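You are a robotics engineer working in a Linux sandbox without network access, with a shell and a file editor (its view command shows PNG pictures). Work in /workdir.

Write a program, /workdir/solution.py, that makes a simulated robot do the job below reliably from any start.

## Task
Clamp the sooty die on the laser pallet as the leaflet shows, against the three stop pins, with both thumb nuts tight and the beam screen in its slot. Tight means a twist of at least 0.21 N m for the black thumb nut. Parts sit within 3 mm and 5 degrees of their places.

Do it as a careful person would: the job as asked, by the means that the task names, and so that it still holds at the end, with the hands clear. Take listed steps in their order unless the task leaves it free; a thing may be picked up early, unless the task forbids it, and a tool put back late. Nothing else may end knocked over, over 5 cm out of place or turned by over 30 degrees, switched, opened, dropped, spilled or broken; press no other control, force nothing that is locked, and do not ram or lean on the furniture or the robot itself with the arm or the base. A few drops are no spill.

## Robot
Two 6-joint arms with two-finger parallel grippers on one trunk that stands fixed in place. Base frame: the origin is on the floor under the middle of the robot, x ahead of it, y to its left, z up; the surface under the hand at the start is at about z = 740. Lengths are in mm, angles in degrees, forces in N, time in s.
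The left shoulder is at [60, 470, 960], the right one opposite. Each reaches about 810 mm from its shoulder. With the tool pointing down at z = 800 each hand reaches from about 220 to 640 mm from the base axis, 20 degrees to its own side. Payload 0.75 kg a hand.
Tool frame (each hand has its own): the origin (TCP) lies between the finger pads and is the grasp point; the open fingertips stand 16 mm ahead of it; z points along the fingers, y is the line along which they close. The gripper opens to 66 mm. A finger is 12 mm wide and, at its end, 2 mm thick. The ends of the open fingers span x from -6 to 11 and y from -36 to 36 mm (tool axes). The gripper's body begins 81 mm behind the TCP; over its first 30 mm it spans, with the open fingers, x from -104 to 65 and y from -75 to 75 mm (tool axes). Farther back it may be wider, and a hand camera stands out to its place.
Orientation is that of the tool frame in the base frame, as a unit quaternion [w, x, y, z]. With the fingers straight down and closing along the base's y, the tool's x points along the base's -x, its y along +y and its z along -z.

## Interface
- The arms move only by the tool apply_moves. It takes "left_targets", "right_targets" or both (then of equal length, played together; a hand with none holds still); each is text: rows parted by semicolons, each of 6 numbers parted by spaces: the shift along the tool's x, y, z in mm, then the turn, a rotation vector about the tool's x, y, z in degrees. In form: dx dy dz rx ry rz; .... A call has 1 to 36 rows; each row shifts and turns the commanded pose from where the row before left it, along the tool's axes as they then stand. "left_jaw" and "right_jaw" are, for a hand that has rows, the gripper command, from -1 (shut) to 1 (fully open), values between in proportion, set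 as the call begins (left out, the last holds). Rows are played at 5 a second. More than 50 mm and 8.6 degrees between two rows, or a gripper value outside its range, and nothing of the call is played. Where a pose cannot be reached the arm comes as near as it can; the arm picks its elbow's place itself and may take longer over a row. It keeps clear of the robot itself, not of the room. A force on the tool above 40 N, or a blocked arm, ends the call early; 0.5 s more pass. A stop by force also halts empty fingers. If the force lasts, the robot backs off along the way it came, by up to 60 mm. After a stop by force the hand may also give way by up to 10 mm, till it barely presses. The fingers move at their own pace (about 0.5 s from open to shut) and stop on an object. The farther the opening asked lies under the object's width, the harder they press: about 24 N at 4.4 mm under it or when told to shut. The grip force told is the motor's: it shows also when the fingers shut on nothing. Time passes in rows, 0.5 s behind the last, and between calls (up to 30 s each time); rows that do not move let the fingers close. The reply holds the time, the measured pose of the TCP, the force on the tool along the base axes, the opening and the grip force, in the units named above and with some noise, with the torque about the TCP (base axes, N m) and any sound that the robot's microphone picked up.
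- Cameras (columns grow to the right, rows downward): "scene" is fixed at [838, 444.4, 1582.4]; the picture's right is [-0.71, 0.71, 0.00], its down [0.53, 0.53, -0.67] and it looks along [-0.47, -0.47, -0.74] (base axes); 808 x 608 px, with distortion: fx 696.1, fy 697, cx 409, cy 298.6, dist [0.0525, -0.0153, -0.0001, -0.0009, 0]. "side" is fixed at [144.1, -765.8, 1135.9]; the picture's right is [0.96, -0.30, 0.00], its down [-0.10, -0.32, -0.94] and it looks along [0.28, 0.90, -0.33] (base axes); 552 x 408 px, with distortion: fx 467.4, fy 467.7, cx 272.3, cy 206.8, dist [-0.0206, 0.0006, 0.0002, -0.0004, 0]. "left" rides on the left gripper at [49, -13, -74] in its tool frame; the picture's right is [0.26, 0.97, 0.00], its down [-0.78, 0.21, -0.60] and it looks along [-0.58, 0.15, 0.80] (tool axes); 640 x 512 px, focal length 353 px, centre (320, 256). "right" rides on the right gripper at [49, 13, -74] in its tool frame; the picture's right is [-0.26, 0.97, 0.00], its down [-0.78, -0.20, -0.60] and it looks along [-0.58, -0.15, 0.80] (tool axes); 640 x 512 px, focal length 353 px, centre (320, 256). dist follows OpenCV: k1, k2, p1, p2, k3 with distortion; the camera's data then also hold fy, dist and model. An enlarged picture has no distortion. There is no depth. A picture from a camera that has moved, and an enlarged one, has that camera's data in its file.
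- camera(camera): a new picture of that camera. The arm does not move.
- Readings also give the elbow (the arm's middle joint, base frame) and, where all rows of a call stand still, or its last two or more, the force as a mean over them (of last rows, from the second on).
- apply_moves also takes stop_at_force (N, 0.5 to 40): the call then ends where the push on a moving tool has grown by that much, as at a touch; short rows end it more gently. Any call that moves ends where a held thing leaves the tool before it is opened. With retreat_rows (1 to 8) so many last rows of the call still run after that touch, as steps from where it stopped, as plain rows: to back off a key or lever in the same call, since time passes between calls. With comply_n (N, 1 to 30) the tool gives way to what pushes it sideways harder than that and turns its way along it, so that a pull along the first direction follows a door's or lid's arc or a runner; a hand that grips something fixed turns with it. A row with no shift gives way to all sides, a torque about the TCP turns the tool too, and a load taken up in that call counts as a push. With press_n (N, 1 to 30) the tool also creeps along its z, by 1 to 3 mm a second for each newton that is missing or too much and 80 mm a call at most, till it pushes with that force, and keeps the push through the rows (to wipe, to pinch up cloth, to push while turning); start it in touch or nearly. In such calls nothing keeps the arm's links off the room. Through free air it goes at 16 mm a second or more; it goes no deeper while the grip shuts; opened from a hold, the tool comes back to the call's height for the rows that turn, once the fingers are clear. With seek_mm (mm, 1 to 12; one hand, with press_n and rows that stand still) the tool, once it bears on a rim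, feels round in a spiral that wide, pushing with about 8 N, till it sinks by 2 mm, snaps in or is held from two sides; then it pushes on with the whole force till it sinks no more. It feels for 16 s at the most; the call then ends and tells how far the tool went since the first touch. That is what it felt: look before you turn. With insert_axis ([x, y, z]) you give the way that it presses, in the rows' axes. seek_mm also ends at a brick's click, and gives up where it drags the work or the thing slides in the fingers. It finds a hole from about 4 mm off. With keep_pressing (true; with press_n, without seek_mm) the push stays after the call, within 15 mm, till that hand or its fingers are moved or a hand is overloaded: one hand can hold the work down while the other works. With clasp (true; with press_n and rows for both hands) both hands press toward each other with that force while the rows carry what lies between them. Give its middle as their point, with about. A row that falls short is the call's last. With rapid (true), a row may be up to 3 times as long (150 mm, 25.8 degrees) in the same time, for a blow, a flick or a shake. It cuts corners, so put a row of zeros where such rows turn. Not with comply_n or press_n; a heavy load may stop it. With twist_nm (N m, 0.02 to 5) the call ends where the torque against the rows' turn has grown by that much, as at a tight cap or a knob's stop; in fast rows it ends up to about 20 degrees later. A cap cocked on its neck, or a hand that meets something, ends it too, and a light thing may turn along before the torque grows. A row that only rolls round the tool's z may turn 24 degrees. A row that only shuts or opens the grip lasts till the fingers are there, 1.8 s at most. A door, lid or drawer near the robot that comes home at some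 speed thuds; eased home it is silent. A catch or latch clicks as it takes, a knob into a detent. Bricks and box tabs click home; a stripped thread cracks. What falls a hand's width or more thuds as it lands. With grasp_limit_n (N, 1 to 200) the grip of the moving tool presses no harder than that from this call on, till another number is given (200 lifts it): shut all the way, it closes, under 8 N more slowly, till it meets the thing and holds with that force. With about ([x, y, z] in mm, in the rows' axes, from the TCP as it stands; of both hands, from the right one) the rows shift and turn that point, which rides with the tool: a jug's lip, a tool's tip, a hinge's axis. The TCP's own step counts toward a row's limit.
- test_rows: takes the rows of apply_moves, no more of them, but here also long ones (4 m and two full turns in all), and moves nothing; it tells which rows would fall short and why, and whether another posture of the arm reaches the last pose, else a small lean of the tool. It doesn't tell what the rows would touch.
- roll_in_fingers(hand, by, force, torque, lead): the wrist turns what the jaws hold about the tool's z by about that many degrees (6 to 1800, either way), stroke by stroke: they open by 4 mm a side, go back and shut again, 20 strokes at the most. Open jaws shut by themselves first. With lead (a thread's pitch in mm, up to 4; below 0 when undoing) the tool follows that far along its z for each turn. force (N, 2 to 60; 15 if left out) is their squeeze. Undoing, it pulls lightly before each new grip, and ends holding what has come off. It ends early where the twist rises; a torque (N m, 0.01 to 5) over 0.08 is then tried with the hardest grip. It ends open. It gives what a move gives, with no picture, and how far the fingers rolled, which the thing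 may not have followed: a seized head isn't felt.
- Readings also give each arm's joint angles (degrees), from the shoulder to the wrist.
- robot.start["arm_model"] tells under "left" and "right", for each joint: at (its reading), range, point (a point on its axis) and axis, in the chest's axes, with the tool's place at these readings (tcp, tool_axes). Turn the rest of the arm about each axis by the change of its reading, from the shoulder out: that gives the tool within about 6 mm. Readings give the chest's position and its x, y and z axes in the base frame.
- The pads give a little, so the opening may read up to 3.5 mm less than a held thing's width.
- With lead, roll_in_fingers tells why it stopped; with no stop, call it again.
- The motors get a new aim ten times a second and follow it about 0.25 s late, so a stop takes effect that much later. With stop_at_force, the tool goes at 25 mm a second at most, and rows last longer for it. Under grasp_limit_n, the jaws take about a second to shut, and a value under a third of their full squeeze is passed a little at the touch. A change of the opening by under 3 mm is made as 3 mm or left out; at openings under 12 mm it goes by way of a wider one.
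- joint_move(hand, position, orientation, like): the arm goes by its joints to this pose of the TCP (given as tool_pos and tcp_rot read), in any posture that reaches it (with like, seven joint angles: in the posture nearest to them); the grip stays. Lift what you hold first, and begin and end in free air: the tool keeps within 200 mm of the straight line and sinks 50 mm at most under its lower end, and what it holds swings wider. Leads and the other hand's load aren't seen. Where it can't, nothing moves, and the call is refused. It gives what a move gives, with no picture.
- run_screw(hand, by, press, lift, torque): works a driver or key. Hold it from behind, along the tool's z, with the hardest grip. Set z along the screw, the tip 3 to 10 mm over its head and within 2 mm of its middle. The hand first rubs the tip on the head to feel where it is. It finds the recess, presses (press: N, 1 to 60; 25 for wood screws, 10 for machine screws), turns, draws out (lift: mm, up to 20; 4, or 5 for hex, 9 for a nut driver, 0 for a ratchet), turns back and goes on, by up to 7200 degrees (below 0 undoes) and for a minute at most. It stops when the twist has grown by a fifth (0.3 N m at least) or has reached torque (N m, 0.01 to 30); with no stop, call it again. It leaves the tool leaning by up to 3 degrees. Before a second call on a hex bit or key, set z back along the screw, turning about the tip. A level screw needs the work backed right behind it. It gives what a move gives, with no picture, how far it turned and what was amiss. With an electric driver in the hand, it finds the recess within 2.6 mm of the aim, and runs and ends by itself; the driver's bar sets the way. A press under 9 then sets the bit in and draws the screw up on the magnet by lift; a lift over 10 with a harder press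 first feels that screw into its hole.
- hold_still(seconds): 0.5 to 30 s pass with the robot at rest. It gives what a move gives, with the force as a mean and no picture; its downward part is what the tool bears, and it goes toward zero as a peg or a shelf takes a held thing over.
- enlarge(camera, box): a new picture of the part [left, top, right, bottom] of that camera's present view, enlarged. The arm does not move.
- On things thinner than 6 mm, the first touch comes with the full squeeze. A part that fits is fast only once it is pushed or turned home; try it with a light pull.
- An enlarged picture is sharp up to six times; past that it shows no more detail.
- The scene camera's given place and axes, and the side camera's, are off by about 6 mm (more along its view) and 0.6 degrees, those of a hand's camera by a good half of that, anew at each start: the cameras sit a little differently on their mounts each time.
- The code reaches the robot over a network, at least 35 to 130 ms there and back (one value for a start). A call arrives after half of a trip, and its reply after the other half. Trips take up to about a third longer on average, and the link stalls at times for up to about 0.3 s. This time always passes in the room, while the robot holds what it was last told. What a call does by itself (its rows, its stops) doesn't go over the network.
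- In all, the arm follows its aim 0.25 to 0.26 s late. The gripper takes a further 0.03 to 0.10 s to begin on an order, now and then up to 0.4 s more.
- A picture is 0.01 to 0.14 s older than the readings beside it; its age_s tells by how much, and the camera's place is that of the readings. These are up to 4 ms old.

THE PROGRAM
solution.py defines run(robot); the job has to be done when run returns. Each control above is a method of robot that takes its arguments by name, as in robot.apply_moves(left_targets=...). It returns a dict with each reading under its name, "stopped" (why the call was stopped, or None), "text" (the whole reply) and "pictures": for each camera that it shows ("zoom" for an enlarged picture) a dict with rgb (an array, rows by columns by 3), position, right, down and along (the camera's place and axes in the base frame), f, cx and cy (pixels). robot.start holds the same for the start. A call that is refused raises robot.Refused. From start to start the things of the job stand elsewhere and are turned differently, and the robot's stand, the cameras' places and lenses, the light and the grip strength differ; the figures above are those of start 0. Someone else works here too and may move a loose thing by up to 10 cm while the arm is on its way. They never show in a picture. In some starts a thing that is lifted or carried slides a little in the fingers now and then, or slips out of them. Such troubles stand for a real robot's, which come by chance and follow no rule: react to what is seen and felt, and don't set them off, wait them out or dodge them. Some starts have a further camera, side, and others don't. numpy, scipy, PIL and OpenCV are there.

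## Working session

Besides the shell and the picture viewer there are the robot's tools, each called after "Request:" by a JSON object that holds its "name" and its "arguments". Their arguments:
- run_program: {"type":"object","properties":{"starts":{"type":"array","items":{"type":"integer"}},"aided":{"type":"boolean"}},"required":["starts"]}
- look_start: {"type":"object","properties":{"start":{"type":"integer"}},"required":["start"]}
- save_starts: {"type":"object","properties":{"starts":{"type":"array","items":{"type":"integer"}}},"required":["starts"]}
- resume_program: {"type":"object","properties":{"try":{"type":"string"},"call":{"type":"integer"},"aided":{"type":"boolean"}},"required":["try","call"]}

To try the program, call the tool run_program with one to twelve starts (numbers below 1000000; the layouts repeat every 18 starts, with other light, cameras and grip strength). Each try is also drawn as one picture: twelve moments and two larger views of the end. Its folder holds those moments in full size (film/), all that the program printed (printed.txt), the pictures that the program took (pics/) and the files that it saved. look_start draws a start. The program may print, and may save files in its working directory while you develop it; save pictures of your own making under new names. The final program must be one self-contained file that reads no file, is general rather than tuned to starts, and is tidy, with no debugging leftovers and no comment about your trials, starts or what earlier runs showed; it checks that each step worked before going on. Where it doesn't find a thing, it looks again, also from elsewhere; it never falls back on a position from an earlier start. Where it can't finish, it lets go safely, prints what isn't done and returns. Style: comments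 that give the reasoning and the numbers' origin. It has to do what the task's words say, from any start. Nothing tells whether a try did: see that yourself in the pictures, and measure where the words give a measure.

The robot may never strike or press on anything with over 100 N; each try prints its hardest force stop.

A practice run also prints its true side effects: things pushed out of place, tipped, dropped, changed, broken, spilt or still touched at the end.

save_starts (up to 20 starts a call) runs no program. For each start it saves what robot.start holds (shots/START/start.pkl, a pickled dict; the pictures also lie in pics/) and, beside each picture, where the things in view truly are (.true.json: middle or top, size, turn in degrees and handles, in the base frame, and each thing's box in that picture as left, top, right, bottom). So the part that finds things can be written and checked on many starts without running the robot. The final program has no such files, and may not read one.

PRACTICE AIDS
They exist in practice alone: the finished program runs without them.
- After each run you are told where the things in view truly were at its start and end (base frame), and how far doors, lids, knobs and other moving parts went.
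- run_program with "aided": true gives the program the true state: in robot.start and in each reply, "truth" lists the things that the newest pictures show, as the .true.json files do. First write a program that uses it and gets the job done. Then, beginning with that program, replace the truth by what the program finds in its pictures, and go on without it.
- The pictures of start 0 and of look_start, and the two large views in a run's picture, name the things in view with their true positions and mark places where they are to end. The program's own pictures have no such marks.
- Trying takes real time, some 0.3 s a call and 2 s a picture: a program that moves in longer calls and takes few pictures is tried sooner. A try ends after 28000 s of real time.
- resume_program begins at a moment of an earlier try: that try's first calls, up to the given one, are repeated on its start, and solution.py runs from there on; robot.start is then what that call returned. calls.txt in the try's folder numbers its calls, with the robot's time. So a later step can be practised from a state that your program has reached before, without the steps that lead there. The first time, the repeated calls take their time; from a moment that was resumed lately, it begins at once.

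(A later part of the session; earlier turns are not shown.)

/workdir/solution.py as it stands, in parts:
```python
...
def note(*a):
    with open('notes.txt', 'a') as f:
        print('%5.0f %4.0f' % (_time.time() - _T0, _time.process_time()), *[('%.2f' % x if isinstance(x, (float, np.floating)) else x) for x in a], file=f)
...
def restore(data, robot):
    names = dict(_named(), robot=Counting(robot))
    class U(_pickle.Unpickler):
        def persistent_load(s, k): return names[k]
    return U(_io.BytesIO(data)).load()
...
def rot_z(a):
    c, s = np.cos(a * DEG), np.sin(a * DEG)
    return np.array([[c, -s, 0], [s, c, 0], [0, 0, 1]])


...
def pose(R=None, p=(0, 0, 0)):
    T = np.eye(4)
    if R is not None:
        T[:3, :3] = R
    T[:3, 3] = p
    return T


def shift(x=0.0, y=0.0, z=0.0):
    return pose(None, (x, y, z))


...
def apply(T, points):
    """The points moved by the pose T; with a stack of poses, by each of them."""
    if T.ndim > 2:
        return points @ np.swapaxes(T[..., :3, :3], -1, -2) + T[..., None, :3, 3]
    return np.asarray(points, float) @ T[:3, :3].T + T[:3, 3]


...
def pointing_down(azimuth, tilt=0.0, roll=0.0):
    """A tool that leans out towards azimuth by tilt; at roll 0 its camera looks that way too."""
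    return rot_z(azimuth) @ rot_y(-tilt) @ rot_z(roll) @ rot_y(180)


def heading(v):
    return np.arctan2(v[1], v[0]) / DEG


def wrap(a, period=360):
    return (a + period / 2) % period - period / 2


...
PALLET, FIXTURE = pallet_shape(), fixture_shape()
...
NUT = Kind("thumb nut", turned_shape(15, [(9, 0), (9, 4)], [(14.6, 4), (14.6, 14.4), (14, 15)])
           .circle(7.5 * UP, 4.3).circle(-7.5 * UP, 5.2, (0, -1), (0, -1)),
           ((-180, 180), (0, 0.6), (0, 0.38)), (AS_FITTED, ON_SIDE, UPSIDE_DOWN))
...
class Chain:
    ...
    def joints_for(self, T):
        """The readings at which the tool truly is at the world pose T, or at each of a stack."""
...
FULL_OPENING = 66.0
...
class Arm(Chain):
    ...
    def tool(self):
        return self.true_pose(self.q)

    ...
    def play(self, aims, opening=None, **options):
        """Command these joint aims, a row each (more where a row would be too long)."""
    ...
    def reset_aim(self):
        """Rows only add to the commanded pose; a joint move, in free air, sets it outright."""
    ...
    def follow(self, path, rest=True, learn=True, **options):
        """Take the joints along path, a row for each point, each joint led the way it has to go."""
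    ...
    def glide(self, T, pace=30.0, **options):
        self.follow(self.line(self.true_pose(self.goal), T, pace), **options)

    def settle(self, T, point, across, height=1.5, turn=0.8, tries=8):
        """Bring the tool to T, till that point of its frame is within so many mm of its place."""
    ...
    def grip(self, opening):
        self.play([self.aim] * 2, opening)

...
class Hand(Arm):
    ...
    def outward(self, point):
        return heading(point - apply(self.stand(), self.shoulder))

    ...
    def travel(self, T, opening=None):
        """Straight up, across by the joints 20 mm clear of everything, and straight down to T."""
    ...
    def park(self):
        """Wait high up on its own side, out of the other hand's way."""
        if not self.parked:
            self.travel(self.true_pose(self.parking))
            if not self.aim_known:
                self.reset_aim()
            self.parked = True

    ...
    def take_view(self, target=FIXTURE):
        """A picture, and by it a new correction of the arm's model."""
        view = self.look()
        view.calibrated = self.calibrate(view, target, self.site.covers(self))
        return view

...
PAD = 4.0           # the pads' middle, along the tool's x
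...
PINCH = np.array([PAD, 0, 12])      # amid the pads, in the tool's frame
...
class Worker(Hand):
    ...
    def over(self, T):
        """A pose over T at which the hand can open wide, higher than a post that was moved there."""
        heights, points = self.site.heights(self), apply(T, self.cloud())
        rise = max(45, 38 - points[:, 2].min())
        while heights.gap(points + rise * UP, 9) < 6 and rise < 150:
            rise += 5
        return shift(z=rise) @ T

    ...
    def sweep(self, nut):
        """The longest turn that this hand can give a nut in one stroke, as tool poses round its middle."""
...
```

```bash
cd /workdir; for s in 2 7 1 13; do echo == $s; grep -E "stroke|SWEEP|TROUBLE" runs/016_start$s/notes.txt | sed 's/; the commanded pose is now the measured one//' | cut -c7-250 | awk '/SWEEP/{p=1} p' | tail -32; done
```

```text
== 2
 171 stroke 240.00 62.55  [ 2.9  3.4 -0.6] [0.14, -0.15, 0.07] 26.20 [  0.47 -69.28  64.41] [ 0.04  0.23 -0.29  0.11  0.24 -0.18]
 172 stroke 240.00 60.98  [10.7 11.4 -0.1] [-0.17, -0.12, 0.04] 26.20 [  0.58 -69.27  64.31] [ 0.03  0.13 -0.39  0.13  0.32 -0.36]
 172 stroke 240.00 59.98  [ 7.1  7.3 -1.5] [0.02, -0.21, 0.06] 26.20 [  0.52 -69.81  63.37] [ 0.05 -0.13  0.11 -0.1  -0.05 -0.36]
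 173 stroke 240.00 59.49  [ 7.2  5.5 -0.1] [0.02, -0.13, 0.07] 26.20 [  1.19 -71.82  62.15] [-0.14 -0.03  0.05 -0.13  0.13 -0.28]
 174 stroke 240.00 58.71  [10.5 10.3  0.4] [-0.19, 0.31, 0.02] 26.20 [  0.53 -69.68  62.19] [ 0.03 -0.05 -0.06  0.02  0.06 -0.15]
 175 stroke 240.00 57.88  [ 5.9  5.3 -0.6] [-0.02, -0.1, 0.08] 26.20 [  0.72 -70.11  61.56] [ 0.02  0.01 -0.22 -0.11  0.26 -0.13]
 175 stroke 240.00 57.27  [ 1.1  1.2 -0.4] [0.01, -0.23, 0.07] 26.20 [  0.8  -71.52  60.55] [-0.08 -0.07 -0.   -0.13  0.22 -0.21]
 176 stroke 240.00 56.49  [10.9 11.6 -0.6] [-0.23, -0.02, 0.04] 26.20 [  0.31 -68.99  59.09] [ 0.07  0.18 -0.33  0.02  0.09 -0.41]
 176 stroke 240.00 55.75  [ 0.   1.9 -6.5] [0.18, -0.32, 0.02] 26.20 [  0.1  -69.66  58.32] [ 0.02  0.04 -0.05  0.13 -0.03 -0.49]
 177 stroke 180.00 54.43 stopped in row 26 (right hand): the torque grew by the amount asked [-0.1 -0.2 -0.2] [-0.03, 0.1, -0.27] 26.20 [  1.22 -70.63  57.19] [ 0.02  0.03 -0.04 -0.35 -0.1   1.09]
 177 SWEEP left 21 [ 0.12 69.92 61.66] True
 178 stroke 150.00 62.06  [-11.    8.4  -0.7] [-0.21, -0.29, 0.08] 28.00 [ 0.15 69.81 66.94] [-0.06 -0.37  0.54  0.26 -0.5  -0.02]
 179 stroke 150.00 60.96  [-10.6  10.1   0.3] [-0.03, -0.16, 0.08] 26.20 [ 0.95 71.33 67.94] [-0.24 -0.51  0.41  0.25 -0.22  0.1 ]
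 179 stroke 150.00 60.59  [-10.5   7.3   0.9] [-0.14, -0.18, 0.07] 27.60 [ 0.33 70.77 63.76] [-0.09 -0.18  0.47  0.07 -0.45  0.21]
 179 stroke 150.00 59.92  [-10.4   8.3   0.5] [-0.18, -0.3, 0.1] 28.00 [ 0.71 71.34 62.84] [-0.21 -0.29  0.76  0.23 -0.65 -0.23]
 180 stroke 150.00 59.33  [-11.3   8.4   2.3] [0.03, -0.3, 0.05] 26.20 [ 0.61 71.29 61.36] [-0.11  0.08  0.18  0.04 -0.29 -0.05]
 181 stroke 150.00 58.85  [-10.4   7.6   0.1] [-0.06, -0.29, 0.07] 27.60 [ 0.52 72.08 59.  ] [-0.06  0.27  0.14 -0.29 -0.19  0.13]
 181 stroke 150.00 58.32  [-9.9  8.2  1.8] [-0.08, -0.31, 0.08] 26.20 [ 1.91 74.86 60.07] [-0.43 -0.12  0.61 -0.09 -0.4  -0.14]
 182 stroke 150.00 58.09  [-6.1  5.2 -0.5] [-0.13, -0.27, 0.05] 26.20 [ 1.13 73.95 55.11] [-0.23 -0.11  1.49 -0.25 -1.47 -0.27]
 183 stroke 150.00 57.24  [-6.7  5.1 -1.5] [-0.13, -0.21, 0.08] 26.20 [ 1.21 74.73 56.49] [-0.34 -0.3   1.43 -0.11 -1.3  -0.22]
 183 stroke 150.00 56.88  [-4.5  3.6  0.5] [-0.26, -0.26, 0.12] 26.20 [ 0.8  75.17 54.01] [-0.3  -0.31  1.84 -0.25 -1.66  0.02]
 184 stroke 150.00 56.28  [-6.9  6.1 -0.2] [-0.02, -0.19, 0.1] 26.20 [-0.37 75.81 52.98] [-0.32 -0.24  1.81 -0.1  -1.39 -0.  ]
 185 stroke 150.00 56.02  [-4.3  2.7  0. ] [0.01, -0.08, 0.15] 26.20 [-2.18 77.46 51.61] [-0.3  -0.36  2.25 -0.23 -1.63 -0.03]
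 186 stroke 150.00 55.19  [-2.5  0.8  1.2] [0.0, 0.02, 0.44] 28.30 [-4.83 75.81 51.36] [-0.2  -0.09  1.67  0.27 -1.54  1.23]
 186 stroke 150.00 54.67  [-9.8  6.9  7.8] [0.0, -0.01, 0.35] 28.30 [-5.73 73.07 51.21] [ 0.07 -0.65  2.69  0.45 -1.06  0.62]
 186 TROUBLE the left arm was stopped: stopped in row 18 (left hand): the arm was blocked
 187 SWEEP left 21 [ 0.12 69.92 54.15] True
 188 stroke 105.00 54.32 stopped in row 16 (left hand): the torque grew by the amount asked [ 5.9 -5.   7.2] [0.22, -0.04, -0.08] 26.60 [-3.34 73.2  51.01] [ 0.03  1.   -0.62 -0.18  0.9   2.16]
 189 stroke 15.00 53.88 stopped in row 4 (left hand): the torque grew by the amount asked [-10.2   8.8  -0.1] [-0.15, -0.07, -0.1] 26.20 [-6.36 69.57 51.6 ] [ 0.27  0.43  0.39  0.21 -0.26  2.06]
 190 SWEEP right 33 [  1.06 -69.88  53.81] True
 191 stroke 0.00 53.81 stopped in row 3 (right hand): the torque grew by the amount asked [3.9 5.3 3.7] [-0.14, 0.02, -0.36] 26.20 [  1.49 -68.83  56.4 ] [ 0.05  0.38 -0.56  0.03  0.13  3.69]
 191 stroke 7.50 53.81 stopped in row 3 (right hand): the torque grew by the amount asked [3.6 3.9 4.4] [-0.15, 0.09, -0.36] 26.20 [  0.19 -68.51  56.69] [ 0.24  0.29 -0.43 -0.22  0.31 -0.44]
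== 7
 244 stroke 127.50 55.84 stopped in row 18 (left hand): the torque grew by the amount asked [ 5.3 -4.   3.5] [0.13, 0.19, -0.13] 26.50 [-0.   70.46 59.2 ] [ 0.04  0.11 -0.27 -0.29  0.45  3.49]
 245 stroke 45.00 55.31 stopped in row 8 (left hand): the torque grew by the amount asked [ 8.6 -7.5  5.3] [0.07, 0.14, -0.1] 26.50 [ 3.07 71.93 58.84] [-0.34 -0.11  0.16 -0.05 -0.37 -0.22]
 246 stroke 97.50 55.38 stopped in row 14 (left hand): the held thing left the tool [ 5.5 -5.4  0.6] [0.11, 0.12, 0.0] 0.00 [10.99 69.42 61.78] [-0.56  0.03 -0.68 -0.34 -1.48  0.81]
 246 stroke 37.50 55.04 stopped in row 6 (left hand): the force on the tool passed its limit at 40 N (the readings are from after the stop) [ 2.6 -1.8  6.2] [0.07, 0.04, 0.02] 10.50 [-23.77  60.84  56.65] [ 1.65 -0.19  0.81  1.79  2.14 -1.37]
 247 stroke 37.50 54.91 stopped in row 7 (left hand): the force on the tool passed its limit at 40 N (the readings are from after the stop) [-1.   0.7  4.1] [0.0, -0.12, -0.02] 8.80 [-24.2   60.47  57.14] [ 1.72 -0.03  0.38  1.78  2.59 -3.25]
 248 stroke 45.00 54.78 stopped in row 7 (left hand): the force on the tool passed its limit at 40 N (the readings are from after the stop) [ 3.3 -3.1  6.9] [0.16, 0.13, 0.04] 11.60 [-23.63  61.83  56.45] [ 1.59 -0.24  0.9   1.72  2.25  0.97]
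 248 stroke 45.00 54.62 stopped in row 7 (left hand): the force on the tool passed its limit at 40 N (the readings are from after the stop) [ 3.8 -4.   0.6] [0.04, -0.04, -0.03] 0.00 [-25.08  59.24  56.75] [ 1.87 -0.14  0.61  1.79  2.4   2.58]
 249 stroke 52.50 54.47 stopped in row 8 (left hand): the force on the tool passed its limit at 40 N (the readings are from after the stop) [ 0.4 -1.9  4.8] [-0.02, -0.03, 0.09] 21.40 [-19.79  65.5   57.33] [ 1.18 -0.3   0.75  1.32  2.43  2.79]
 250 stroke 60.00 54.28 stopped in row 9 (left hand): the torque grew by the amount asked [ 0.2 -0.2  3.8] [-0.08, -0.12, 0.14] 22.80 [-19.24  67.45  56.32] [ 1.05 -0.33  0.98  1.17  2.4   3.22]
 250 stroke 52.50 54.08 stopped in row 8 (left hand): the force on the tool passed its limit at 40 N (the readings are from after the stop) [-1.  -1.4  5.1] [-0.14, -0.19, 0.09] 22.10 [-18.5   66.3   56.02] [ 1.08 -0.03  0.43  1.21  2.53 -0.27]
 251 stroke 60.00 53.89 stopped in row 9 (left hand): the force on the tool passed its limit at 40 N (the readings are from after the stop) [ 0.4 -1.1  2.8] [-0.05, -0.12, 0.08] 23.50 [-17.41  67.99  56.12] [ 0.93 -0.29  0.85  1.02  2.27  2.42]
 252 stroke 60.00 53.68 stopped in row 9 (left hand): the torque grew by the amount asked [-0.3 -1.4  5.4] [-0.07, -0.15, 0.19] 22.80 [-18.04  67.86  56.53] [ 0.93 -0.3   0.75  1.19  2.46 -0.4 ]
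 253 stroke 60.00 53.60 stopped in row 10 (left hand): the torque grew by the amount asked [-0.9 -1.4  4.3] [-0.02, -0.03, 0.04] 23.50 [-16.99  67.8   55.42] [ 0.91 -0.03  0.43  1.07  2.51  0.88]
 253 stroke 67.50 53.60 stopped in row 11 (left hand): the torque grew by the amount asked [-1.7  1.8  3.3] [-0.04, -0.15, 0.16] 23.50 [-17.46  68.79  55.32] [ 0.9  -0.18  0.75  0.96  2.49  2.7 ]
 254 stroke 82.50 55.47 stopped in row 13 (left hand): the torque grew by the amount asked [ 8.3 -4.7 -2.8] [0.0, 0.0, 0.09] 15.30 [12.06 72.34 61.22] [-0.99  0.24 -0.94 -0.49 -2.07  3.  ]
 254 stroke 82.50 55.34 stopped in row 12 (left hand): the torque grew by the amount asked [ 7.8 -4.2  4.3] [-0.03, -0.05, 0.02] 0.00 [14.86 75.88 59.8 ] [-1.31  0.21 -0.62 -0.98 -2.56  2.92]
 255 stroke 90.00 55.35 stopped in row 13 (left hand): the torque grew by the amount asked [ 3.1  8.  -1.9] [0.51, -0.08, -0.08] 8.80 [13.55 71.04 61.01] [-0.95  0.2  -0.83 -0.7  -2.92  3.37]
 256 stroke 82.50 55.46 stopped in row 12 (left hand): the torque grew by the amount asked [12.  -5.2 -2.3] [-0.07, -0.22, -0.02] 0.00 [14.34 74.91 59.7 ] [-1.21  0.31 -0.77 -0.89 -2.69 -1.02]
 257 stroke 45.00 55.17 stopped in row 9 (left hand): the force on the tool passed its limit at 40 N (the readings are from after the stop) [ 1.6 -0.9  0.6] [-0.13, -0.08, 0.02] 0.00 [-22.33  59.22  58.76] [ 1.77 -0.06  0.15  1.53  2.31 -3.22]
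 257 stroke 37.50 55.02 stopped in row 6 (left hand): the torque grew by the amount asked [ 1.6 -0.9  5.6] [-0.08, -0.03, -0.1] 26.50 [-6.24 70.68 56.71] [ 0.27 -0.06  0.46  0.2   0.81 -1.58]
 258 SWEEP left 33 [-0.12 69.73 54.89] True
 259 stroke 52.50 55.50 stopped in row 9 (left hand): the torque grew by the amount asked [ 5.4 -3.7  0.9] [0.11, 0.09, 0.0] 27.20 [-2.84 72.21 59.03] [-0.12 -0.11  0.17  0.07  0.08  3.41]
 259 stroke 82.50 55.29 stopped in row 12 (left hand): the held thing left the tool [ 1.5 -2.   0.2] [0.14, 0.15, -0.01] 0.00 [ 9.95 79.74 61.98] [-1.19 -0.1  -0.51 -0.98 -0.54 -1.51]
 260 stroke 37.50 55.00 stopped in row 6 (left hand): the force on the tool passed its limit at 40 N (the readings are from after the stop) [ 3.5 -3.4  6.8] [0.15, 0.15, -0.06] 10.20 [-23.83  60.07  57.22] [ 1.81 -0.35  0.97  1.56  1.89 -0.22]
 261 stroke 45.00 54.87 stopped in row 7 (left hand): the torque grew by the amount asked [-0.9  0.3  4.8] [-0.07, -0.14, -0.23] 23.80 [-19.01  65.52  56.69] [ 1.21 -0.19  0.74  1.13  2.14 -0.71]
 261 stroke 45.00 54.72 stopped in row 7 (left hand): the force on the tool passed its limit at 40 N (the readings are from after the stop) [ 4.6 -5.1 -0.8] [-0.18, -0.26, -0.01] 1.70 [-25.35  60.73  57.71] [ 1.79 -0.2   0.57  1.74  2.82  2.15]
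 262 stroke 37.50 54.56 stopped in row 7 (left hand): the torque grew by the amount asked [ 1.7 -1.3  3.1] [0.16, 0.1, -0.03] 17.00 [-20.47  61.83  56.02] [ 1.41 -0.12  0.67  1.61  1.78 -1.71]
 262 stroke 45.00 54.43 stopped in row 7 (left hand): the force on the tool passed its limit at 40 N (the readings are from after the stop) [-0.5  0.6  6.6] [0.03, 0.01, 0.07] 9.90 [-23.32  60.56  57.33] [ 1.73 -0.39  0.91  1.57  2.04  2.26]
 263 stroke 52.50 54.27 stopped in row 8 (left hand): the force on the tool passed its limit at 40 N (the readings are from after the stop) [-1.1  0.8  5.3] [0.0, -0.2, -0.14] 21.80 [-19.72  66.06  56.9 ] [ 1.19 -0.18  0.58  1.2   2.66  1.77]
 264 stroke 0.00 55.10 stopped in row 3 (left hand): the torque grew by the amount asked [ 4.2 -3.8  5.7] [0.13, 0.16, 0.03] 26.90 [-5.   72.52 58.1 ] [-0.11  0.19 -0.27  0.07  0.28 -2.25]
 264 stroke 7.50 55.10 stopped in row 3 (left hand): the torque grew by the amount asked [ 1.6 -2.5  0.8] [0.05, 0.05, -0.03] 26.90 [-6.35 67.16 58.42] [ 0.45  0.18 -0.31  0.49  1.13  1.17]
 266 TROUBLE the beam screen lies otherwise than thought
== 1
 193 stroke 135.00 57.99  [-12.2   4.9   2. ] [-0.11, 0.08, 0.14] 26.10 [  1.02 -68.88  63.65] [ 0.14 -0.31  0.6   0.12 -0.69 -0.3 ]
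 193 stroke 135.00 57.43  [-11.7   7.5   2.7] [0.01, -0.04, 0.17] 26.10 [  0.89 -68.8   63.16] [ 0.09 -0.15  0.29  0.18 -0.35 -0.63]
 194 stroke 135.00 57.09  [-11.8   5.3   2.6] [-0.01, -0.01, 0.16] 26.10 [  1.02 -68.9   63.37] [ 0.11 -0.39  0.71  0.28 -0.72 -0.4 ]
 195 stroke 135.00 56.46  [-10.7   5.4  -1.1] [-0.17, -0.03, 0.16] 26.10 [  1.52 -67.5   57.71] [ 0.07 -0.02  0.75 -0.09 -0.83 -0.64]
 196 stroke 135.00 55.96  [-9.   4.7  0.1] [-0.11, -0.11, 0.19] 26.30 [  1.15 -67.44  55.68] [ 0.15 -0.03  0.97 -0.3  -1.06 -0.66]
 197 stroke 135.00 55.62  [-10.    4.5   2.5] [0.06, -0.01, 0.13] 26.10 [  0.87 -68.44  58.24] [ 0.12 -0.3   1.19  0.27 -1.26 -0.67]
 197 stroke 135.00 55.18  [-9.3  3.9  0.8] [-0.09, 0.06, 0.18] 26.10 [  1.1  -67.51  57.02] [ 0.07 -0.43  1.54  0.2  -1.49 -0.76]
 198 stroke 135.00 54.88  [-10.7   6.7   1.5] [-0.2, 0.0, 0.14] 26.10 [  1.13 -67.51  56.52] [ 0.03  0.04  0.65  0.09 -0.82 -0.64]
 199 stroke 135.00 54.22  [-11.    7.3   1.3] [-0.18, -0.03, 0.17] 26.30 [  1.13 -67.21  55.42] [ 0.02  0.15  0.51  0.09 -0.71 -0.88]
 200 stroke 75.00 53.95 stopped in row 18 (left hand): the torque grew by the amount asked [-2.3  1.4  5.1] [0.12, 0.09, -0.12] 26.30 [ -1.44 -68.01  57.7 ] [-0.43  0.48 -0.7   2.87  1.19 -3.  ]
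 200 stroke 37.50 53.54 stopped in row 7 (left hand): the torque grew by the amount asked [-7.   8.3  0.6] [-0.11, 0.09, -0.06] 26.40 [ -5.98 -68.16  58.28] [ 0.65  0.57 -1.33  0.72  2.92  3.1 ]
 201 stroke 37.50 53.71 stopped in row 7 (left hand): the torque grew by the amount asked [-5.2  7.2  1.3] [-0.09, 0.03, -0.02] 26.40 [ -6.41 -68.25  58.89] [ 0.31 -0.06 -0.07  0.72  0.9   1.62]
 202 stroke 52.50 53.64 stopped in row 8 (left hand): the held thing left the tool [-0.4  1.4  0.8] [-0.16, -0.01, -0.1] 0.00 [ -0.94 -70.05  70.71] [ 0.81 -0.54 -1.02 -3.49  2.39  5.3 ]
 203 stroke 37.50 53.49 stopped in row 7 (left hand): the torque grew by the amount asked [-4.2  6.9  0. ] [-0.16, 0.07, -0.02] 26.70 [ -6.18 -68.07  59.26] [-0.07 -0.5   0.51  1.83 -0.21 -0.76]
 204 stroke 75.00 53.73 stopped in row 17 (left hand): the force on the tool passed its limit at 40 N (the readings are from after the stop) [-0.1 -0.9  2.9] [-0.02, -0.15, -0.2] 26.10 [ -5.11 -62.41  57.73] [ 0.27 -0.5   0.51 -4.4   1.05  5.33
 204 stroke 37.50 53.64 stopped in row 7 (left hand): the torque grew by the amount asked [-4.8  5.6  0.7] [-0.09, 0.03, 0.18] 26.30 [ -5.26 -68.52  59.68] [-0.13 -0.49  0.51  1.65 -0.39 -0.26]
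 205 stroke 45.00 53.59 stopped in row 7 (left hand): the torque grew by the amount asked [-1.9  3.  -0.1] [-0.16, -0.03, 0.2] 27.20 [ -4.28 -68.04  59.85] [-0.15 -0.42  0.47  1.46 -0.37  0.38]
 206 stroke 52.50 53.70 stopped in row 9 (left hand): the torque grew by the amount asked [-2.   3.1 -0.1] [-0.03, -0.14, 0.01] 27.30 [ -5.9  -66.22  58.19] [ 0.08 -0.33  0.37  1.72  0.77 -1.02]
 207 stroke 22.50 53.66 stopped in row 4 (left hand): the held thing left the tool [-4.8  6.8 -0.3] [-0.14, -0.04, -0.19] 0.00 [ -3.83 -72.04  68.31] [ 0.08 -1.4   1.11 -0.18 -1.06 -1.11]
 207 stroke 75.00 53.73 stopped in row 17 (left hand): the force on the tool passed its limit at 40 N (the readings are from after the stop) [-1.7  1.6  5.3] [0.02, -0.04, 0.24] 25.00 [ -6.19 -60.84  58.  ] [-0.21 -0.81  1.05 -0.69  1.39  2.26]
 208 stroke 75.00 53.57 stopped in row 18 (left hand): the force on the tool passed its limit at 40 N (the readings are from after the stop) [-2.8  4.2  8.9] [0.13, 0.23, -0.12] 25.70 [ -4.98 -61.6   57.77] [-0.46 -0.53  0.4   0.37  2.24 -0.87]
 209 stroke 22.50 53.64 stopped in row 5 (left hand): the held thing left the tool [-4.6  8.5  0.8] [-0.11, 0.0, -0.09] 0.00 [ -1.81 -69.74  74.45] [-0.21 -2.39  1.8  -0.04 -1.3  -1.24]
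 209 stroke 75.00 53.59 stopped in row 19 (left hand): the force on the tool passed its limit at 40 N (the readings are from after the stop) [-5.1  7.4  8.9] [0.09, 0.34, 0.0] 24.70 [ -5.53 -60.91  57.84] [-0.76 -0.61  0.54  2.56  2.68 -3.32]
 210 stroke 37.50 53.58 stopped in row 6 (left hand): the torque grew by the amount asked [-13.6  12.6   5.2] [-0.03, -0.02, -0.04] 20.20 [-14.14 -66.11  58.18] [ 0.4  -1.5   2.19  2.61  0.05 -2.21]
 211 stroke 22.50 53.79 stopped in row 3 (left hand): the held thing left the tool [-0.4  2.  -0.1] [-0.09, -0.04, -0.11] 0.00 [ -1.97 -73.61  68.89] [ 0.68  0.55 -2.69 -0.05  3.34  1.75]
 211 stroke 75.00 53.66 stopped in row 18 (left hand): the force on the tool passed its limit at 40 N (the readings are from after the stop) [-0.4  1.3  6. ] [0.06, 0.18, -0.38] 26.30 [ -2.9  -63.29  57.67] [-0.75 -0.16 -0.17  2.48  2.71 -4.97]
 212 SWEEP left 19 [  0.09 -69.72  53.6 ] True
 213 stroke 22.50 53.48 stopped in row 3 (left hand): the held thing left the tool [ 3.9 -7.2 -0.2] [0.15, 0.08, 0.16] 0.00 [ -1.95 -73.98  68.24] [ 0.58  0.31 -2.07 -0.31  2.28  2.09]
 213 stroke 52.50 53.60 stopped in row 8 (left hand): the held thing left the tool [-3.  3.  0.] [-0.14, -0.05, -0.07] 0.00 [-11.74 -73.04  57.49] [ 1.13 -0.12  0.31 -0.17  0.69  0.81]
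 214 TROUBLE the fingers did not get the thumb nut
 214 SWEEP left 19 [  0.09 -69.72  53.6 ] True
 215 TROUBLE the fingers did not get the thumb nut
== 13
 190 stroke 157.50 55.77  [-5.6  3.2  0.3] [-0.34, -0.29, 0.46] 26.40 [ -5.49 -66.49  52.1 ] [-0.09 -0.08  1.64  0.45 -1.79  1.2 ]
 191 stroke 157.50 55.34  [-7.9  5.9  1.8] [-0.24, -0.16, 0.38] 28.30 [ -5.68 -64.51  51.73] [-0.15 -0.01  1.46  0.24 -1.36  1.07]
 191 TROUBLE the left arm was stopped: stopped in row 19 (left hand): the arm was blocked (hand on something outside)
 192 SWEEP left 23 [  0.07 -70.02  54.8 ] True
 193 stroke 165.00 55.83  [-13.9  15.4   6.6] [-0.25, -0.49, 0.13] 26.20 [ -4.62 -66.8   51.78] [ 0.03  1.04 -0.52  0.15  0.68  0.23]
 193 TROUBLE the left arm was stopped: stopped in row 19 (left hand): the arm was blocked
 194 SWEEP left 23 [  0.07 -70.02  55.26] True
 195 stroke 127.50 55.26 stopped in row 19 (left hand): the torque grew by the amount asked [  8.3 -10.5   5.1] [0.09, 0.12, -0.08] 26.20 [ -4.83 -74.79  56.94] [ 0.53  0.46 -0.41  0.29 -0.47  2.38]
 196 stroke 37.50 54.55 stopped in row 7 (left hand): the torque grew by the amount asked [-6.9  8.1 -5.6] [-0.13, -0.13, 0.09] 26.60 [ -5.34 -68.02  53.68] [ 0.08  0.17  0.6   0.2  -0.23  3.65]
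 196 stroke 7.50 54.48 stopped in row 3 (left hand): the torque grew by the amount asked [-6.7 10.6  0.3] [-0.18, -0.01, -0.1] 28.10 [ -2.82 -68.65  54.16] [-0.08  0.56 -0.22  0.2   0.09  3.48]
 196 SWEEP left 33 [-0.3  70.18 54.57] True
 197 stroke 82.50 55.30 stopped in row 12 (left hand): the torque grew by the amount asked [ 1.4 -1.8  1.2] [-0.04, 0.15, -0.11] 26.20 [-0.84 71.66 58.23] [-0.    0.1  -0.12 -0.08  0.53  2.35]
 198 stroke 0.00 55.02 stopped in row 3 (left hand): the torque grew by the amount asked [ 1.6 -1.   2.3] [0.06, 0.14, -0.02] 27.40 [-0.41 70.24 57.39] [-0.01  0.21 -0.14  0.06  0.   -3.21]
 201 TROUBLE the beam screen lies otherwise than thought
 202 TROUBLE the beam screen lies otherwise than thought
 216 TROUBLE the beam screen is not seen in the fingers
 219 TROUBLE the beam screen is not seen in the fingers
 222 TROUBLE the beam screen is not seen in the fingers
 224 TROUBLE the beam screen is not seen in the fingers
 227 TROUBLE the beam screen is not seen in the fingers
 230 TROUBLE the beam screen is not seen in the fingers
 233 TROUBLE the beam screen is not seen in the fingers
 235 TROUBLE the beam screen is not seen in the fingers
 238 TROUBLE the beam screen is not seen in the fingers
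 241 TROUBLE the beam screen is not seen in the fingers
 243 TROUBLE the beam screen is not seen in the fingers
 246 TROUBLE the beam screen is not seen in the fingers
 248 TROUBLE the beam screen is not seen in the fingers
 250 TROUBLE the beam screen is not seen in the fingers
 253 TROUBLE the beam screen is not seen in the fingers
 256 TROUBLE the beam screen is not seen in the fingers
 258 TROUBLE the beam screen is not seen in the fingers
```

```bash
cd /workdir; grep -E "try |held|opened|stopped|stroke" runs/012_start0/printed.txt | cut -c1-330 | head -70; sed -n '/ try/p' exp/e7b.py | cut -c200-500
```

```text
   170 stroke 0 [-1.25 69.57 59.76] [ 0.16 -0.12 -0.02] [ 4.1 -6.7  2. ] [ 0.16 -0.01  0.01] 28.30 [  45.7    38.43   73.29    1.14   67.06 -135.99]
   175 nut stroke 0.60 338 [ 0.86 69.78 61.87] [-0.02 -0.01  1.  ] tool [-5.85 69.9  75.37] F [ 3.04 -3.59 -0.75] T [-0.12 -0.08  0.03]
   175 snap 7 stroke
   213 stroke 1 [-0.32 69.79 60.57] [ 0.16 -0.   -0.25] [ 6.5 -7.7  4.3] [0.25 0.15 0.04] 28.10 [  45.64   38.41   73.17    1.05   67.12 -135.78]
   255 stroke 2 [ 0.68 69.81 60.58] [ 0.28 -0.   -0.03] [ 4.  -5.4  4.3] [-0.06 -0.22  0.03] 26.20 [  45.6    38.61   72.81    0.97   67.37 -136.03]
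   293 stroke 3 [-0.22 69.97 59.37] [ 0.16 -0.01 -0.13] [ 8.6 -9.1  2.3] [0.34 0.09 0.01] 26.20 [  45.62   38.49   73.27    1.06   66.94 -135.93]
   297 nut stroke 0.59 331 [ 0.76 70.44 58.99] [-0.02 -0.01  1.  ] tool [-4.9  70.65 74.76] F [ 3.33 -3.98 -0.76] T [-0.17 -0.14  0.06]
   297 snap 8 stroke
   326 stroke 4 [-1.24 70.01 58.17] [ 0.28 -0.12 -0.25] [ 6.7 -7.6  2.8] [0.23 0.04 0.03] 26.20 [  45.7    38.56   73.39    1.05   66.91 -135.73]
   358 stroke 5 [-0.34 70.1  57.06] [ 0.28 -0.12 -0.25] [ 1.9 -3.2  0.2] [-0.15 -0.25  0.03] 26.20 [  45.62   38.75   73.26    1.06   66.86 -135.82]
   391 stroke 6 [-1.46 70.12 54.96] [ 0.39 -0.23 -0.24] [ 8.  -9.3  2.6] [0.3  0.09 0.04] 26.20 [  45.71   38.88   73.45    1.06   66.69 -135.73]
   395 nut stroke 0.61 342 [ 0.56 70.4  56.1 ] [-0.02 -0.01  1.  ] tool [-6.15 71.55 70.58] F [ 2.31 -3.06 -0.79] T [0.04 0.1  0.02]
   395 snap 9 stroke
   443 stroke 7 [ 0.06 70.11 55.87] [ 0.39 -0.12 -0.13] [ 4.1 -5.   4.9] [ 0.01 -0.18  0.03] 26.20 [  45.62   38.96   73.12    0.97   66.87 -135.9 ]
   493 stroke 8 [ 0.61 70.47 54.55] [ 0.04  0.11 -1.27] [ 2.9 -3.9  0.4] [-0.25 -0.24  0.3 ] 26.50 [  45.52   38.8    73.7     1.05   66.04 -134.89]
   514 the left arm was stopped: stopped in row 3 (left hand): the torque grew by the amount asked; the commanded pose is now the measured one t: 971.6 | left_tool_pos: [423.7, 103.2, 841.7] | left_tcp_rot: [-0.01, -0.653, 0.758, -0.007] | left_wrist_force: [4.4, -4.1, 2.2] | left_torque: [0.11, 0.15, -0.29] | left_gripper_width
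   514 stroke 9 [-0.03 70.54 54.15] [0. 0. 0.] [ 4.4 -4.1  2.2] [ 0.11  0.15 -0.29] 26.50 [ 44.78  39.32  72.81   1.31  67.16 125.77]
   519 held [ 0.   -0.    0.01 -0.   -0.01  0.49] [ 0.06  0.2  -0.24]
   523 opened [ 0.   -0.03  0.08 -0.01 -0.06  1.3 ] [0.06 0.11 0.  ]
   526 nut stroke 0.60 339 [-0.16 70.06 53.99] [-0.01  0.02  1.  ] tool [-0.11 75.66 66.64] F [-0.6  0.4  2.3] T [-0.11 -0.07  0.02]
   526 snap 10 stroke
   538 try -1 [ 0.05  0.03 -0.01] [-6.5  6.   0.2] [-0.11 -0.19  0.04] 27.10 24.10 []
   541 try -2 [-0.04 -0.03 -0.46] [ 1.6 -1.8 -0.1] [ 0.15  0.14 -0.1 ] 26.90 24.30 []
   544 try -3 [-0.04 -0.02 -0.52] [-6.4  7.2 -0.4] [-0.18 -0.18 -0.03] 26.70 24.30 []
   547 try -4 [ 0.12 -0.02 -0.41] [-7.3  9.7 -0.1] [-0.14 -0.15 -0.02] 26.70 24.10 []
   550 try -6 [ 0.12 -0.01  0.37] [ 1.1 -1.1  3.6] [0.26 0.18 0.07] 26.50 24.10 []
   553 try -8 [0.04 0.1  0.83] [ 4.4 -5.1  0.5] [0.22 0.12 0.24] 26.50 24.10 []
   557 try -11 [-0.13  0.15  1.23] [-1.7  0.6  1. ] [0.18 0.07 0.36] 26.50 24.00 []
   560 try -14 [-0.14  0.18  1.78] [-5.9  5.5 -7.9] [-0.18 -0.13  0.49] 26.50 24.30 []
   564 try -18 [-0.08  0.14  1.7 ] [-6.6  4.7  0.4] [0.02 0.01 0.52] 26.50 23.70 []
   567 try -24 [0.03 0.02 1.86] [-4.2  3.6  0.2] [0.1  0.14 0.51] 26.90 24.80 []
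   570 try -30 [-0.36  0.3   1.01] [-9.1  7.8  0.4] [-0.08 -0.14  0.32] 27.70 23.90 []
   574 try -38 [-0.1   0.42  0.86] [-10.    8.4   0.1] [-0.2  -0.15  0.27] 28.30 23.80 []
   578 try -46 [-0.13  0.29  0.19] [ 3.7 -4.2  6.2] [0.18 0.28 0.1 ] 28.30 23.30 []
   707 stroke 0 [ -0.29 -68.27  58.22] [-0.31  0.34 -0.14] [-8.9  9.1  0.4] [ 0.02 -0.19  0.14] 28.30 [ 47.29  55.16  45.42  23.84  67.11 -69.42]
   712 nut stroke 0.68 335 [ -0.68 -69.01  61.28] [ 0.   -0.01  1.  ] tool [  0.86 -66.22  77.91] F [-9.52  9.5  -0.82] T [-0.08 -0.19  0.06]
   712 snap 18 stroke
   740 stroke 1 [ -0.9  -69.6   59.92] [-0.07  0.32  0.22] [-10.9  10.5   0.1] [ 0.02 -0.27  0.1 ] 26.20 [ 47.38  55.5   44.42  23.85  67.89 -69.47]
   762 stroke 2 [ -0.24 -69.23  59.71] [-0.    0.23  0.21] [-11.1  11.6   0.3] [-0.06 -0.28  0.08] 28.30 [ 47.27  55.61  44.28  23.98  67.99 -69.59]
   784 stroke 3 [ -0.51 -69.74  62.41] [-0.13  0.16  0.07] [-13.5  15.1   3. ] [-0.06 -0.15  0.07] 26.20 [ 47.32  55.34  44.29  23.95  68.06 -69.3 ]
   789 nut stroke 0.68 338 [ -0.46 -69.39  59.97] [-0.   -0.01  1.  ] tool [  1.66 -67.9   77.3 ] F [-3.09  3.48  1.85] T [-0.03  0.09  0.02]
   789 snap 19 stroke
   814 stroke 4 [ -0.41 -69.32  59.21] [-0.11  0.31  0.07] [-11.8  11.7   0.6] [-0.05 -0.26  0.06] 28.30 [ 47.33  55.54  44.48  23.86  67.78 -69.4 ]
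   837 stroke 5 [  0.04 -68.46  58.22] [0.25 0.38 0.47] [-11.4  12.3  -0.2] [-0.1  -0.28  0.09] 26.20 [ 47.2   55.91  43.94  23.94  68.35 -69.9 ]
   865 stroke 6 [ -0.51 -70.24  60.71] [-0.28  0.01  0.21] [-11.6  11.2   0.7] [-0.09 -0.18  0.06] 28.10 [ 47.34  55.32  44.72  24.1   67.48 -69.62]
   870 nut stroke 0.71 349 [ -0.25 -69.53  58.58] [ 0.   -0.01  1.  ] tool [  0.96 -66.92  74.66] F [-10.19  10.41   0.35] T [ 0.02 -0.13  0.1 ]
   870 snap 20 stroke
   895 stroke 7 [ -0.25 -68.89  58.22] [-0.08  0.16  0.24] [-11.   12.1   1.7] [ 0.08 -0.17  0.08] 26.20 [ 47.24  55.48  44.84  24.09  67.5  -69.84]
   925 stroke 8 [ -0.32 -69.49  57.32] [0.08 0.38 0.45] [-9.4  9.4 -0.3] [-0.16 -0.2   0.07] 28.30 [ 47.32  55.94  44.05  23.87  68.01 -69.78]
   961 stroke 9 [  0.41 -67.37  54.73] [0.02 0.63 0.37] [-10.5  11.6   0.4] [-0.06 -0.37  0.08] 26.20 [ 47.21  55.78  44.78  23.7   67.56 -69.95]
   965 nut stroke 0.69 337 [ -0.29 -69.71  57.52] [ 0.   -0.01  1.  ] tool [  0.68 -66.25  71.54] F [-6.94  7.13  0.59] T [ 0.1   0.08 -0.05]
   965 snap 21 stroke
   994 stroke 10 [  0.04 -68.71  56.82] [-0.08  0.15  0.24] [-10.8  10.9   1.3] [-0.09 -0.28  0.08] 28.30 [ 47.2   55.58  44.91  24.12  67.36 -69.95]
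  1026 stroke 11 [  0.68 -66.59  50.04] [ 0.23  0.59 -0.18] [-8.3  8.5  0. ] [-0.05 -0.3   0.14] 26.50 [ 47.09  56.17  44.95  23.92  67.28 -69.79]
  1054 stroke 12 [  0.22 -68.    54.73] [-0.23  0.06 -0.04] [-9.4  9.9  1. ] [-0.01 -0.14  0.09] 28.10 [ 47.14  55.37  45.75  24.26  66.63 -70.01]
  1060 nut stroke 0.69 335 [ -0.2  -69.57  56.32] [ 0.   -0.01  1.  ] tool [  1.61 -65.37  70.92] F [-9.56 10.38  0.09] T [-0.18 -0.11  0.1 ]
  1061 snap 22 stroke
  1088 stroke 13 [  0.23 -68.27  52.23] [0.04 0.37 0.22] [-8.5  8.9  0.1] [-0.07 -0.37  0.12] 26.20 [ 47.2   56.02  44.88  24.01  67.17 -70.04]
  1121 stroke 14 [  0.22 -68.1   54.23] [0.05 0.22 0.38] [-7.6  7.8 -0.9] [-0.06 -0.2   0.15] 28.10 [ 47.15  55.8   44.97  24.16  67.27 -70.26]
  1154 stroke 15 [ -0.03 -68.69  52.33] [-0.12  0.39  0.25] [-7.7  7.6 -0.2] [ 0.   -0.28  0.14] 26.20 [ 47.28  55.9   45.1   23.93  66.92 -70.  ]
  1159 nut stroke 0.62 303 [ -0.24 -69.59  55.4 ] [ 0.   -0.01  1.  ] tool [  0.57 -66.44  68.84] F [-4.49  3.86  0.04] T [-0.06 -0.15  0.07]
  1159 snap 23 stroke
  1188 stroke 16 [ -0.23 -69.35  55.42] [-0.27  0.17  0.12] [-9.1  8.8  1.9] [-0.07 -0.15  0.1 ] 28.30 [ 47.3   55.56  45.22  24.06  66.88 -69.83]
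  1218 stroke 17 [ -0.31 -69.01  54.13] [-0.11 -0.03  0.2 ] [-8.   8.5  0.4] [ 0.03 -0.2   0.06] 26.20 [ 47.2   55.62  45.41  24.38  66.77 -70.2 ]
  1249 stroke 18 [  0.2  -67.56  50.14] [-0.11  0.28 -0.06] [-8.7  8.4 -0.5] [-0.06 -0.29  0.13] 28.30 [ 47.15  55.77  45.8   24.15  66.4  -70.1 ]
  1254 nut stroke 0.59 290 [ -0.26 -69.38  53.95] [-0.   -0.01  1.  ] tool [  0.93 -65.37  69.03] F [-9.42  9.68 -0.1 ] T [-0.11 -0.17  0.11]
  1254 snap 24 stroke
  1285 the left arm was stopped: stopped in row 7 (left hand): the torque grew by the amount asked; the commanded pose is now the measured one t: 1300.2 | left_tool_pos: [420.2, -36.4, 841.4] | left_tcp_rot: [0.198, 0.412, 0.884, -0.094] | left_wrist_force: [-3.5, 4.6, 0.3] | left_torque: [-0.25, -0.04, -0.23] | left_gripper_wid
  1285 stroke 19 [ -1.92 -68.46  52.64] [0. 0. 0.] [-3.5  4.6  0.3] [-0.25 -0.04 -0.23] 26.50 [55.24 45.47 65.23 -2.99 44.09  6.95]
  1290 held [ 0.06 -0.07  0.17 -0.21 -0.18  0.45] [-0.17 -0.17 -0.08]
```

```bash
cd /workdir; cat > mkres.py <<'E'
import sys,base64,zlib,re
# usage: mkres.py exp/x.py RUN:CALL ...
out={}
for a in sys.argv[2:]:
    r,c=a.split(':'); d='runs/'+r
    t=[l.split()[-1] for l in open(d+'/notes.txt') if ' CHECKPOINT %d '%int(c) in l][0]
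    out[float(t)]=base64.b64encode(zlib.compress(open(d+'/state%04d.pkl'%int(c),'rb').read())).decode()
    print(a,t,len(out[float(t)]))
s='''
import base64,zlib
STATES=%r
def resume(robot):
    t=robot.start.get('t'); note('resume at',t,[k for k in robot.start])
    k=min(STATES,key=lambda k:abs(k-t)) if t is not None else list(STATES)[0]
    job=restore(zlib.decompress(base64.b64decode(STATES[k])),robot); return job
'''%out
import glob
open('solution.py','w').write(''.join(open(f).read() for f in sorted(glob.glob('src/*.py')))+s+open(sys.argv[1]).read())
E
cat > exp/e10.py <<'E'

def truth_of(reply,name): return [(t['centre'],t['yaw'],t['tilt']) for t in reply.get('truth',[]) if t['name']==name]
def run(robot):
    job=resume(robot); L,R=job.hands; site=job.site
    nut=[p for p in site.parts if p.kind is NUT and p.pose[1,3]>0][0]
    a=L; sweep=a.sweep(nut); R.park()
    a.travel(a.over(shift(*nut.pose[:3,3])@sweep[0]),FULL_OPENING); a.take_view(PALLET); a.grip(44)
    mid=shift(nut.pose[0,3],nut.pose[1,3],53.8)
    at=lambda x: mid@pose(rot_z(-x))@sweep[0]
    def tz(): return a.reply['left_torque'][2]
    def log(tag,x):
        n=[t for t in truth_of(a.reply,'black thumb nut') if t[0][1]>30]
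        note(tag,x,'hand',wrap(heading(sweep[0][:3,1])-heading(a.tool[:3,1])),'T',a.reply['left_torque'],'open',a.opening,'pinch',apply(a.tool,PINCH)-mid[:3,3],n,(a.reply['stopped'] or '')[:40])
    def go(xs,**k):
        try: a.follow([a.joints_for(at(x)) for x in xs],rest=False,learn=False,**k)
        except Trouble as t: pass
    def here(): return (heading(sweep[0][:3,1])-heading(a.tool[:3,1])+60)%360-60
    def regrip(x):
        a.grip(44); log('opened',here())
        if not a.aim_known: a.reset_aim()
        h=here(); a.follow([a.joints_for(at(u)) for u in np.linspace(h,x,int(abs(h-x)/7.5)+2)[1:]]); a.settle(at(x),PINCH,1,1.2,1.5,3); a.grip(0); log('shut',x)
    a.glide(at(0),8); a.settle(at(0),PINCH,1.2,1.2,1.5,3); a.grip(0); log('shut',0); note(a.reply['text'][:900]); note([k for k in a.reply])
    x=0
    while x<230 and tz()<0.34:
        s=6 if tz()<0.09 else 2.5
        x+=s; go([x]); log('step',x)
    a.play([a.aim]*3); log('held',x)
    seat=x; regrip(x-45-4); x=x-49
    while x<230 and tz()<0.42:
        x+=2; go([x]); log('again',x)
    # loosen
    regrip(x-6); x-=6
    for k in range(14):
        x-=2.5; go([x]); log('undo',x)
    for pace,tw in((7.5,0.1),(4,0.1),(2.5,0.1),(4,0.2),(7.5,0.05)):
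        # back off by about 90 degrees
        h=here(); regrip(h+45*int((200-h)/45)); x=here()
        go(np.arange(x-2,x-20,-2.5)); log('loose',x-20); go(np.arange(x-25,x-95,-7.5)); x=here(); log('loose',x)
        go(np.arange(x+pace,min(x+pace*36,245),pace),twist_nm=tw); log('RUN %s %s'%(pace,tw),here())
        x=here(); a.aim_known=a.reply['stopped'] is None
        regrip(x-45); x-=45
        while x<230 and tz()<0.34:
            x+=2.5; go([x]); log('probe',x)
        a.grip(44); a.follow([a.joints_for(at(x-8))])
    a.grip(44); a.glide(shift(z=70)@a.tool,8)
    # drift of leaning sweeps in free air
    tools=[shift(0,0,150)@pose(pointing_down(a.outward(np.zeros(3))+u,25))@shift(-PAD,0,-16) for u in np.arange(75,-76,-7.5)]
    a.travel(tools[0]); a.reset_aim()
    for k,opt in enumerate(({},{},{'twist_nm':0.3},{'twist_nm':0.3})):
        for _ in range(2):
            try:
                a.follow([a.joints_for(T) for T in tools[1:]],rest=False,learn=False,**opt); note('fwd',a.q-a.goal,a.reply['text'][-300:].replace('\n',' | ') if k==0 else '')
                a.follow([a.joints_for(T) for T in tools[::-1]],learn=False); note('back',a.q-a.goal)
            except Trouble as t: note(t)
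        a.reset_aim(); note('reset',opt,a.q-a.goal)
    a.park()
E
python mkres.py exp/e10.py 016_start0:950; python lint.py | head
```

```text
016_start0:950 1570.60 24008
undefined y in top
undefined side in top
undefined face in top
undefined dx in top
undefined r in top
undefined x in top
undefined z in top
undefined solid in top
undefined spacing in top
undefined way in top
```

Request:
{"name": "resume_program", "arguments": {"try": "016_start0", "call": 950, "aided": true}}

```text
start 0: the program ran to its end; ended at 1964 s after 246 calls; force stops 0; side effects: none; picture: runs/017_start0/film.png
truly, at the start (base frame, mm): stop pin middle [491.0, 292.0, 771.0], turned -36.0 degrees; stop pin middle [424.0, 274.0, 771.0], turned -54.0 degrees; stop pin middle [462.0, 203.0, 771.0], turned -90.0 degrees; sooty die middle [399.0, -154.0, 761.0], turned 73.0 degrees; rest bar middle [454.0, 337.0, 762.0], turned -117.0 degrees; heel post middle [427.0, 237.0, 779.0], turned -55.0 degrees; strap clamp middle [310.0, -65.0, 766.0], turned -90.0 degrees; rest bar middle [355.0, 389.0, 750.0], turned 165.0 degrees; heel post middle [390.0, 359.0, 767.0], turned 8.0 degrees; strap clamp middle [310.0, -198.0, 766.0], turned -90.0 degrees; beam screen middle [472.0, -198.0, 787.0], turned -90.0 degrees; black thumb nut middle [274.0, 183.0, 759.0], turned -128.0 degrees; black thumb nut middle [325.0, 90.0, 759.0], turned -14.0 degrees; laser pallet middle [424.0, 30.0, 794.0], turned -90.0 degrees; cream kit board middle [382.0, 30.0, 754.0], turned -90.0 degrees
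truly, at the end (base frame, mm): stop pin middle [423.0, 82.0, 779.0], turned 57.0 degrees; stop pin middle [456.0, 55.0, 779.0], turned -11.0 degrees; stop pin middle [456.0, 7.0, 779.0], turned 147.0 degrees; sooty die middle [425.0, 31.0, 797.0], turned 90.0 degrees; rest bar middle [423.0, 7.0, 777.0], turned -90.0 degrees; heel post middle [423.0, -69.0, 787.0], turned -156.0 degrees; strap clamp middle [424.0, 102.0, 812.0], turned 90.0 degrees; rest bar middle [423.0, 55.0, 777.0], turned -90.0 degrees; heel post middle [424.0, 130.0, 786.0], turned 79.0 degrees; strap clamp middle [424.0, -41.0, 812.0], turned -90.0 degrees; beam screen middle [472.0, -198.0, 787.0], turned -90.0 degrees; black thumb nut middle [423.0, -39.0, 825.0], turned -53.0 degrees; black thumb nut middle [423.0, 101.0, 825.0], turned -42.0 degrees; blue t-shirt middle [593.0, -471.0, 786.0], its own corners (two of the hem, then the upper outer ends) [[636.0, -373.0, 742.0], [618.0, -405.0, 741.0], [554.0, -374.0, 771.0], [568.0, -375.0, 744.0]], the middle of its top edge [572.0, -529.0, 819.0], 12% lying open
```

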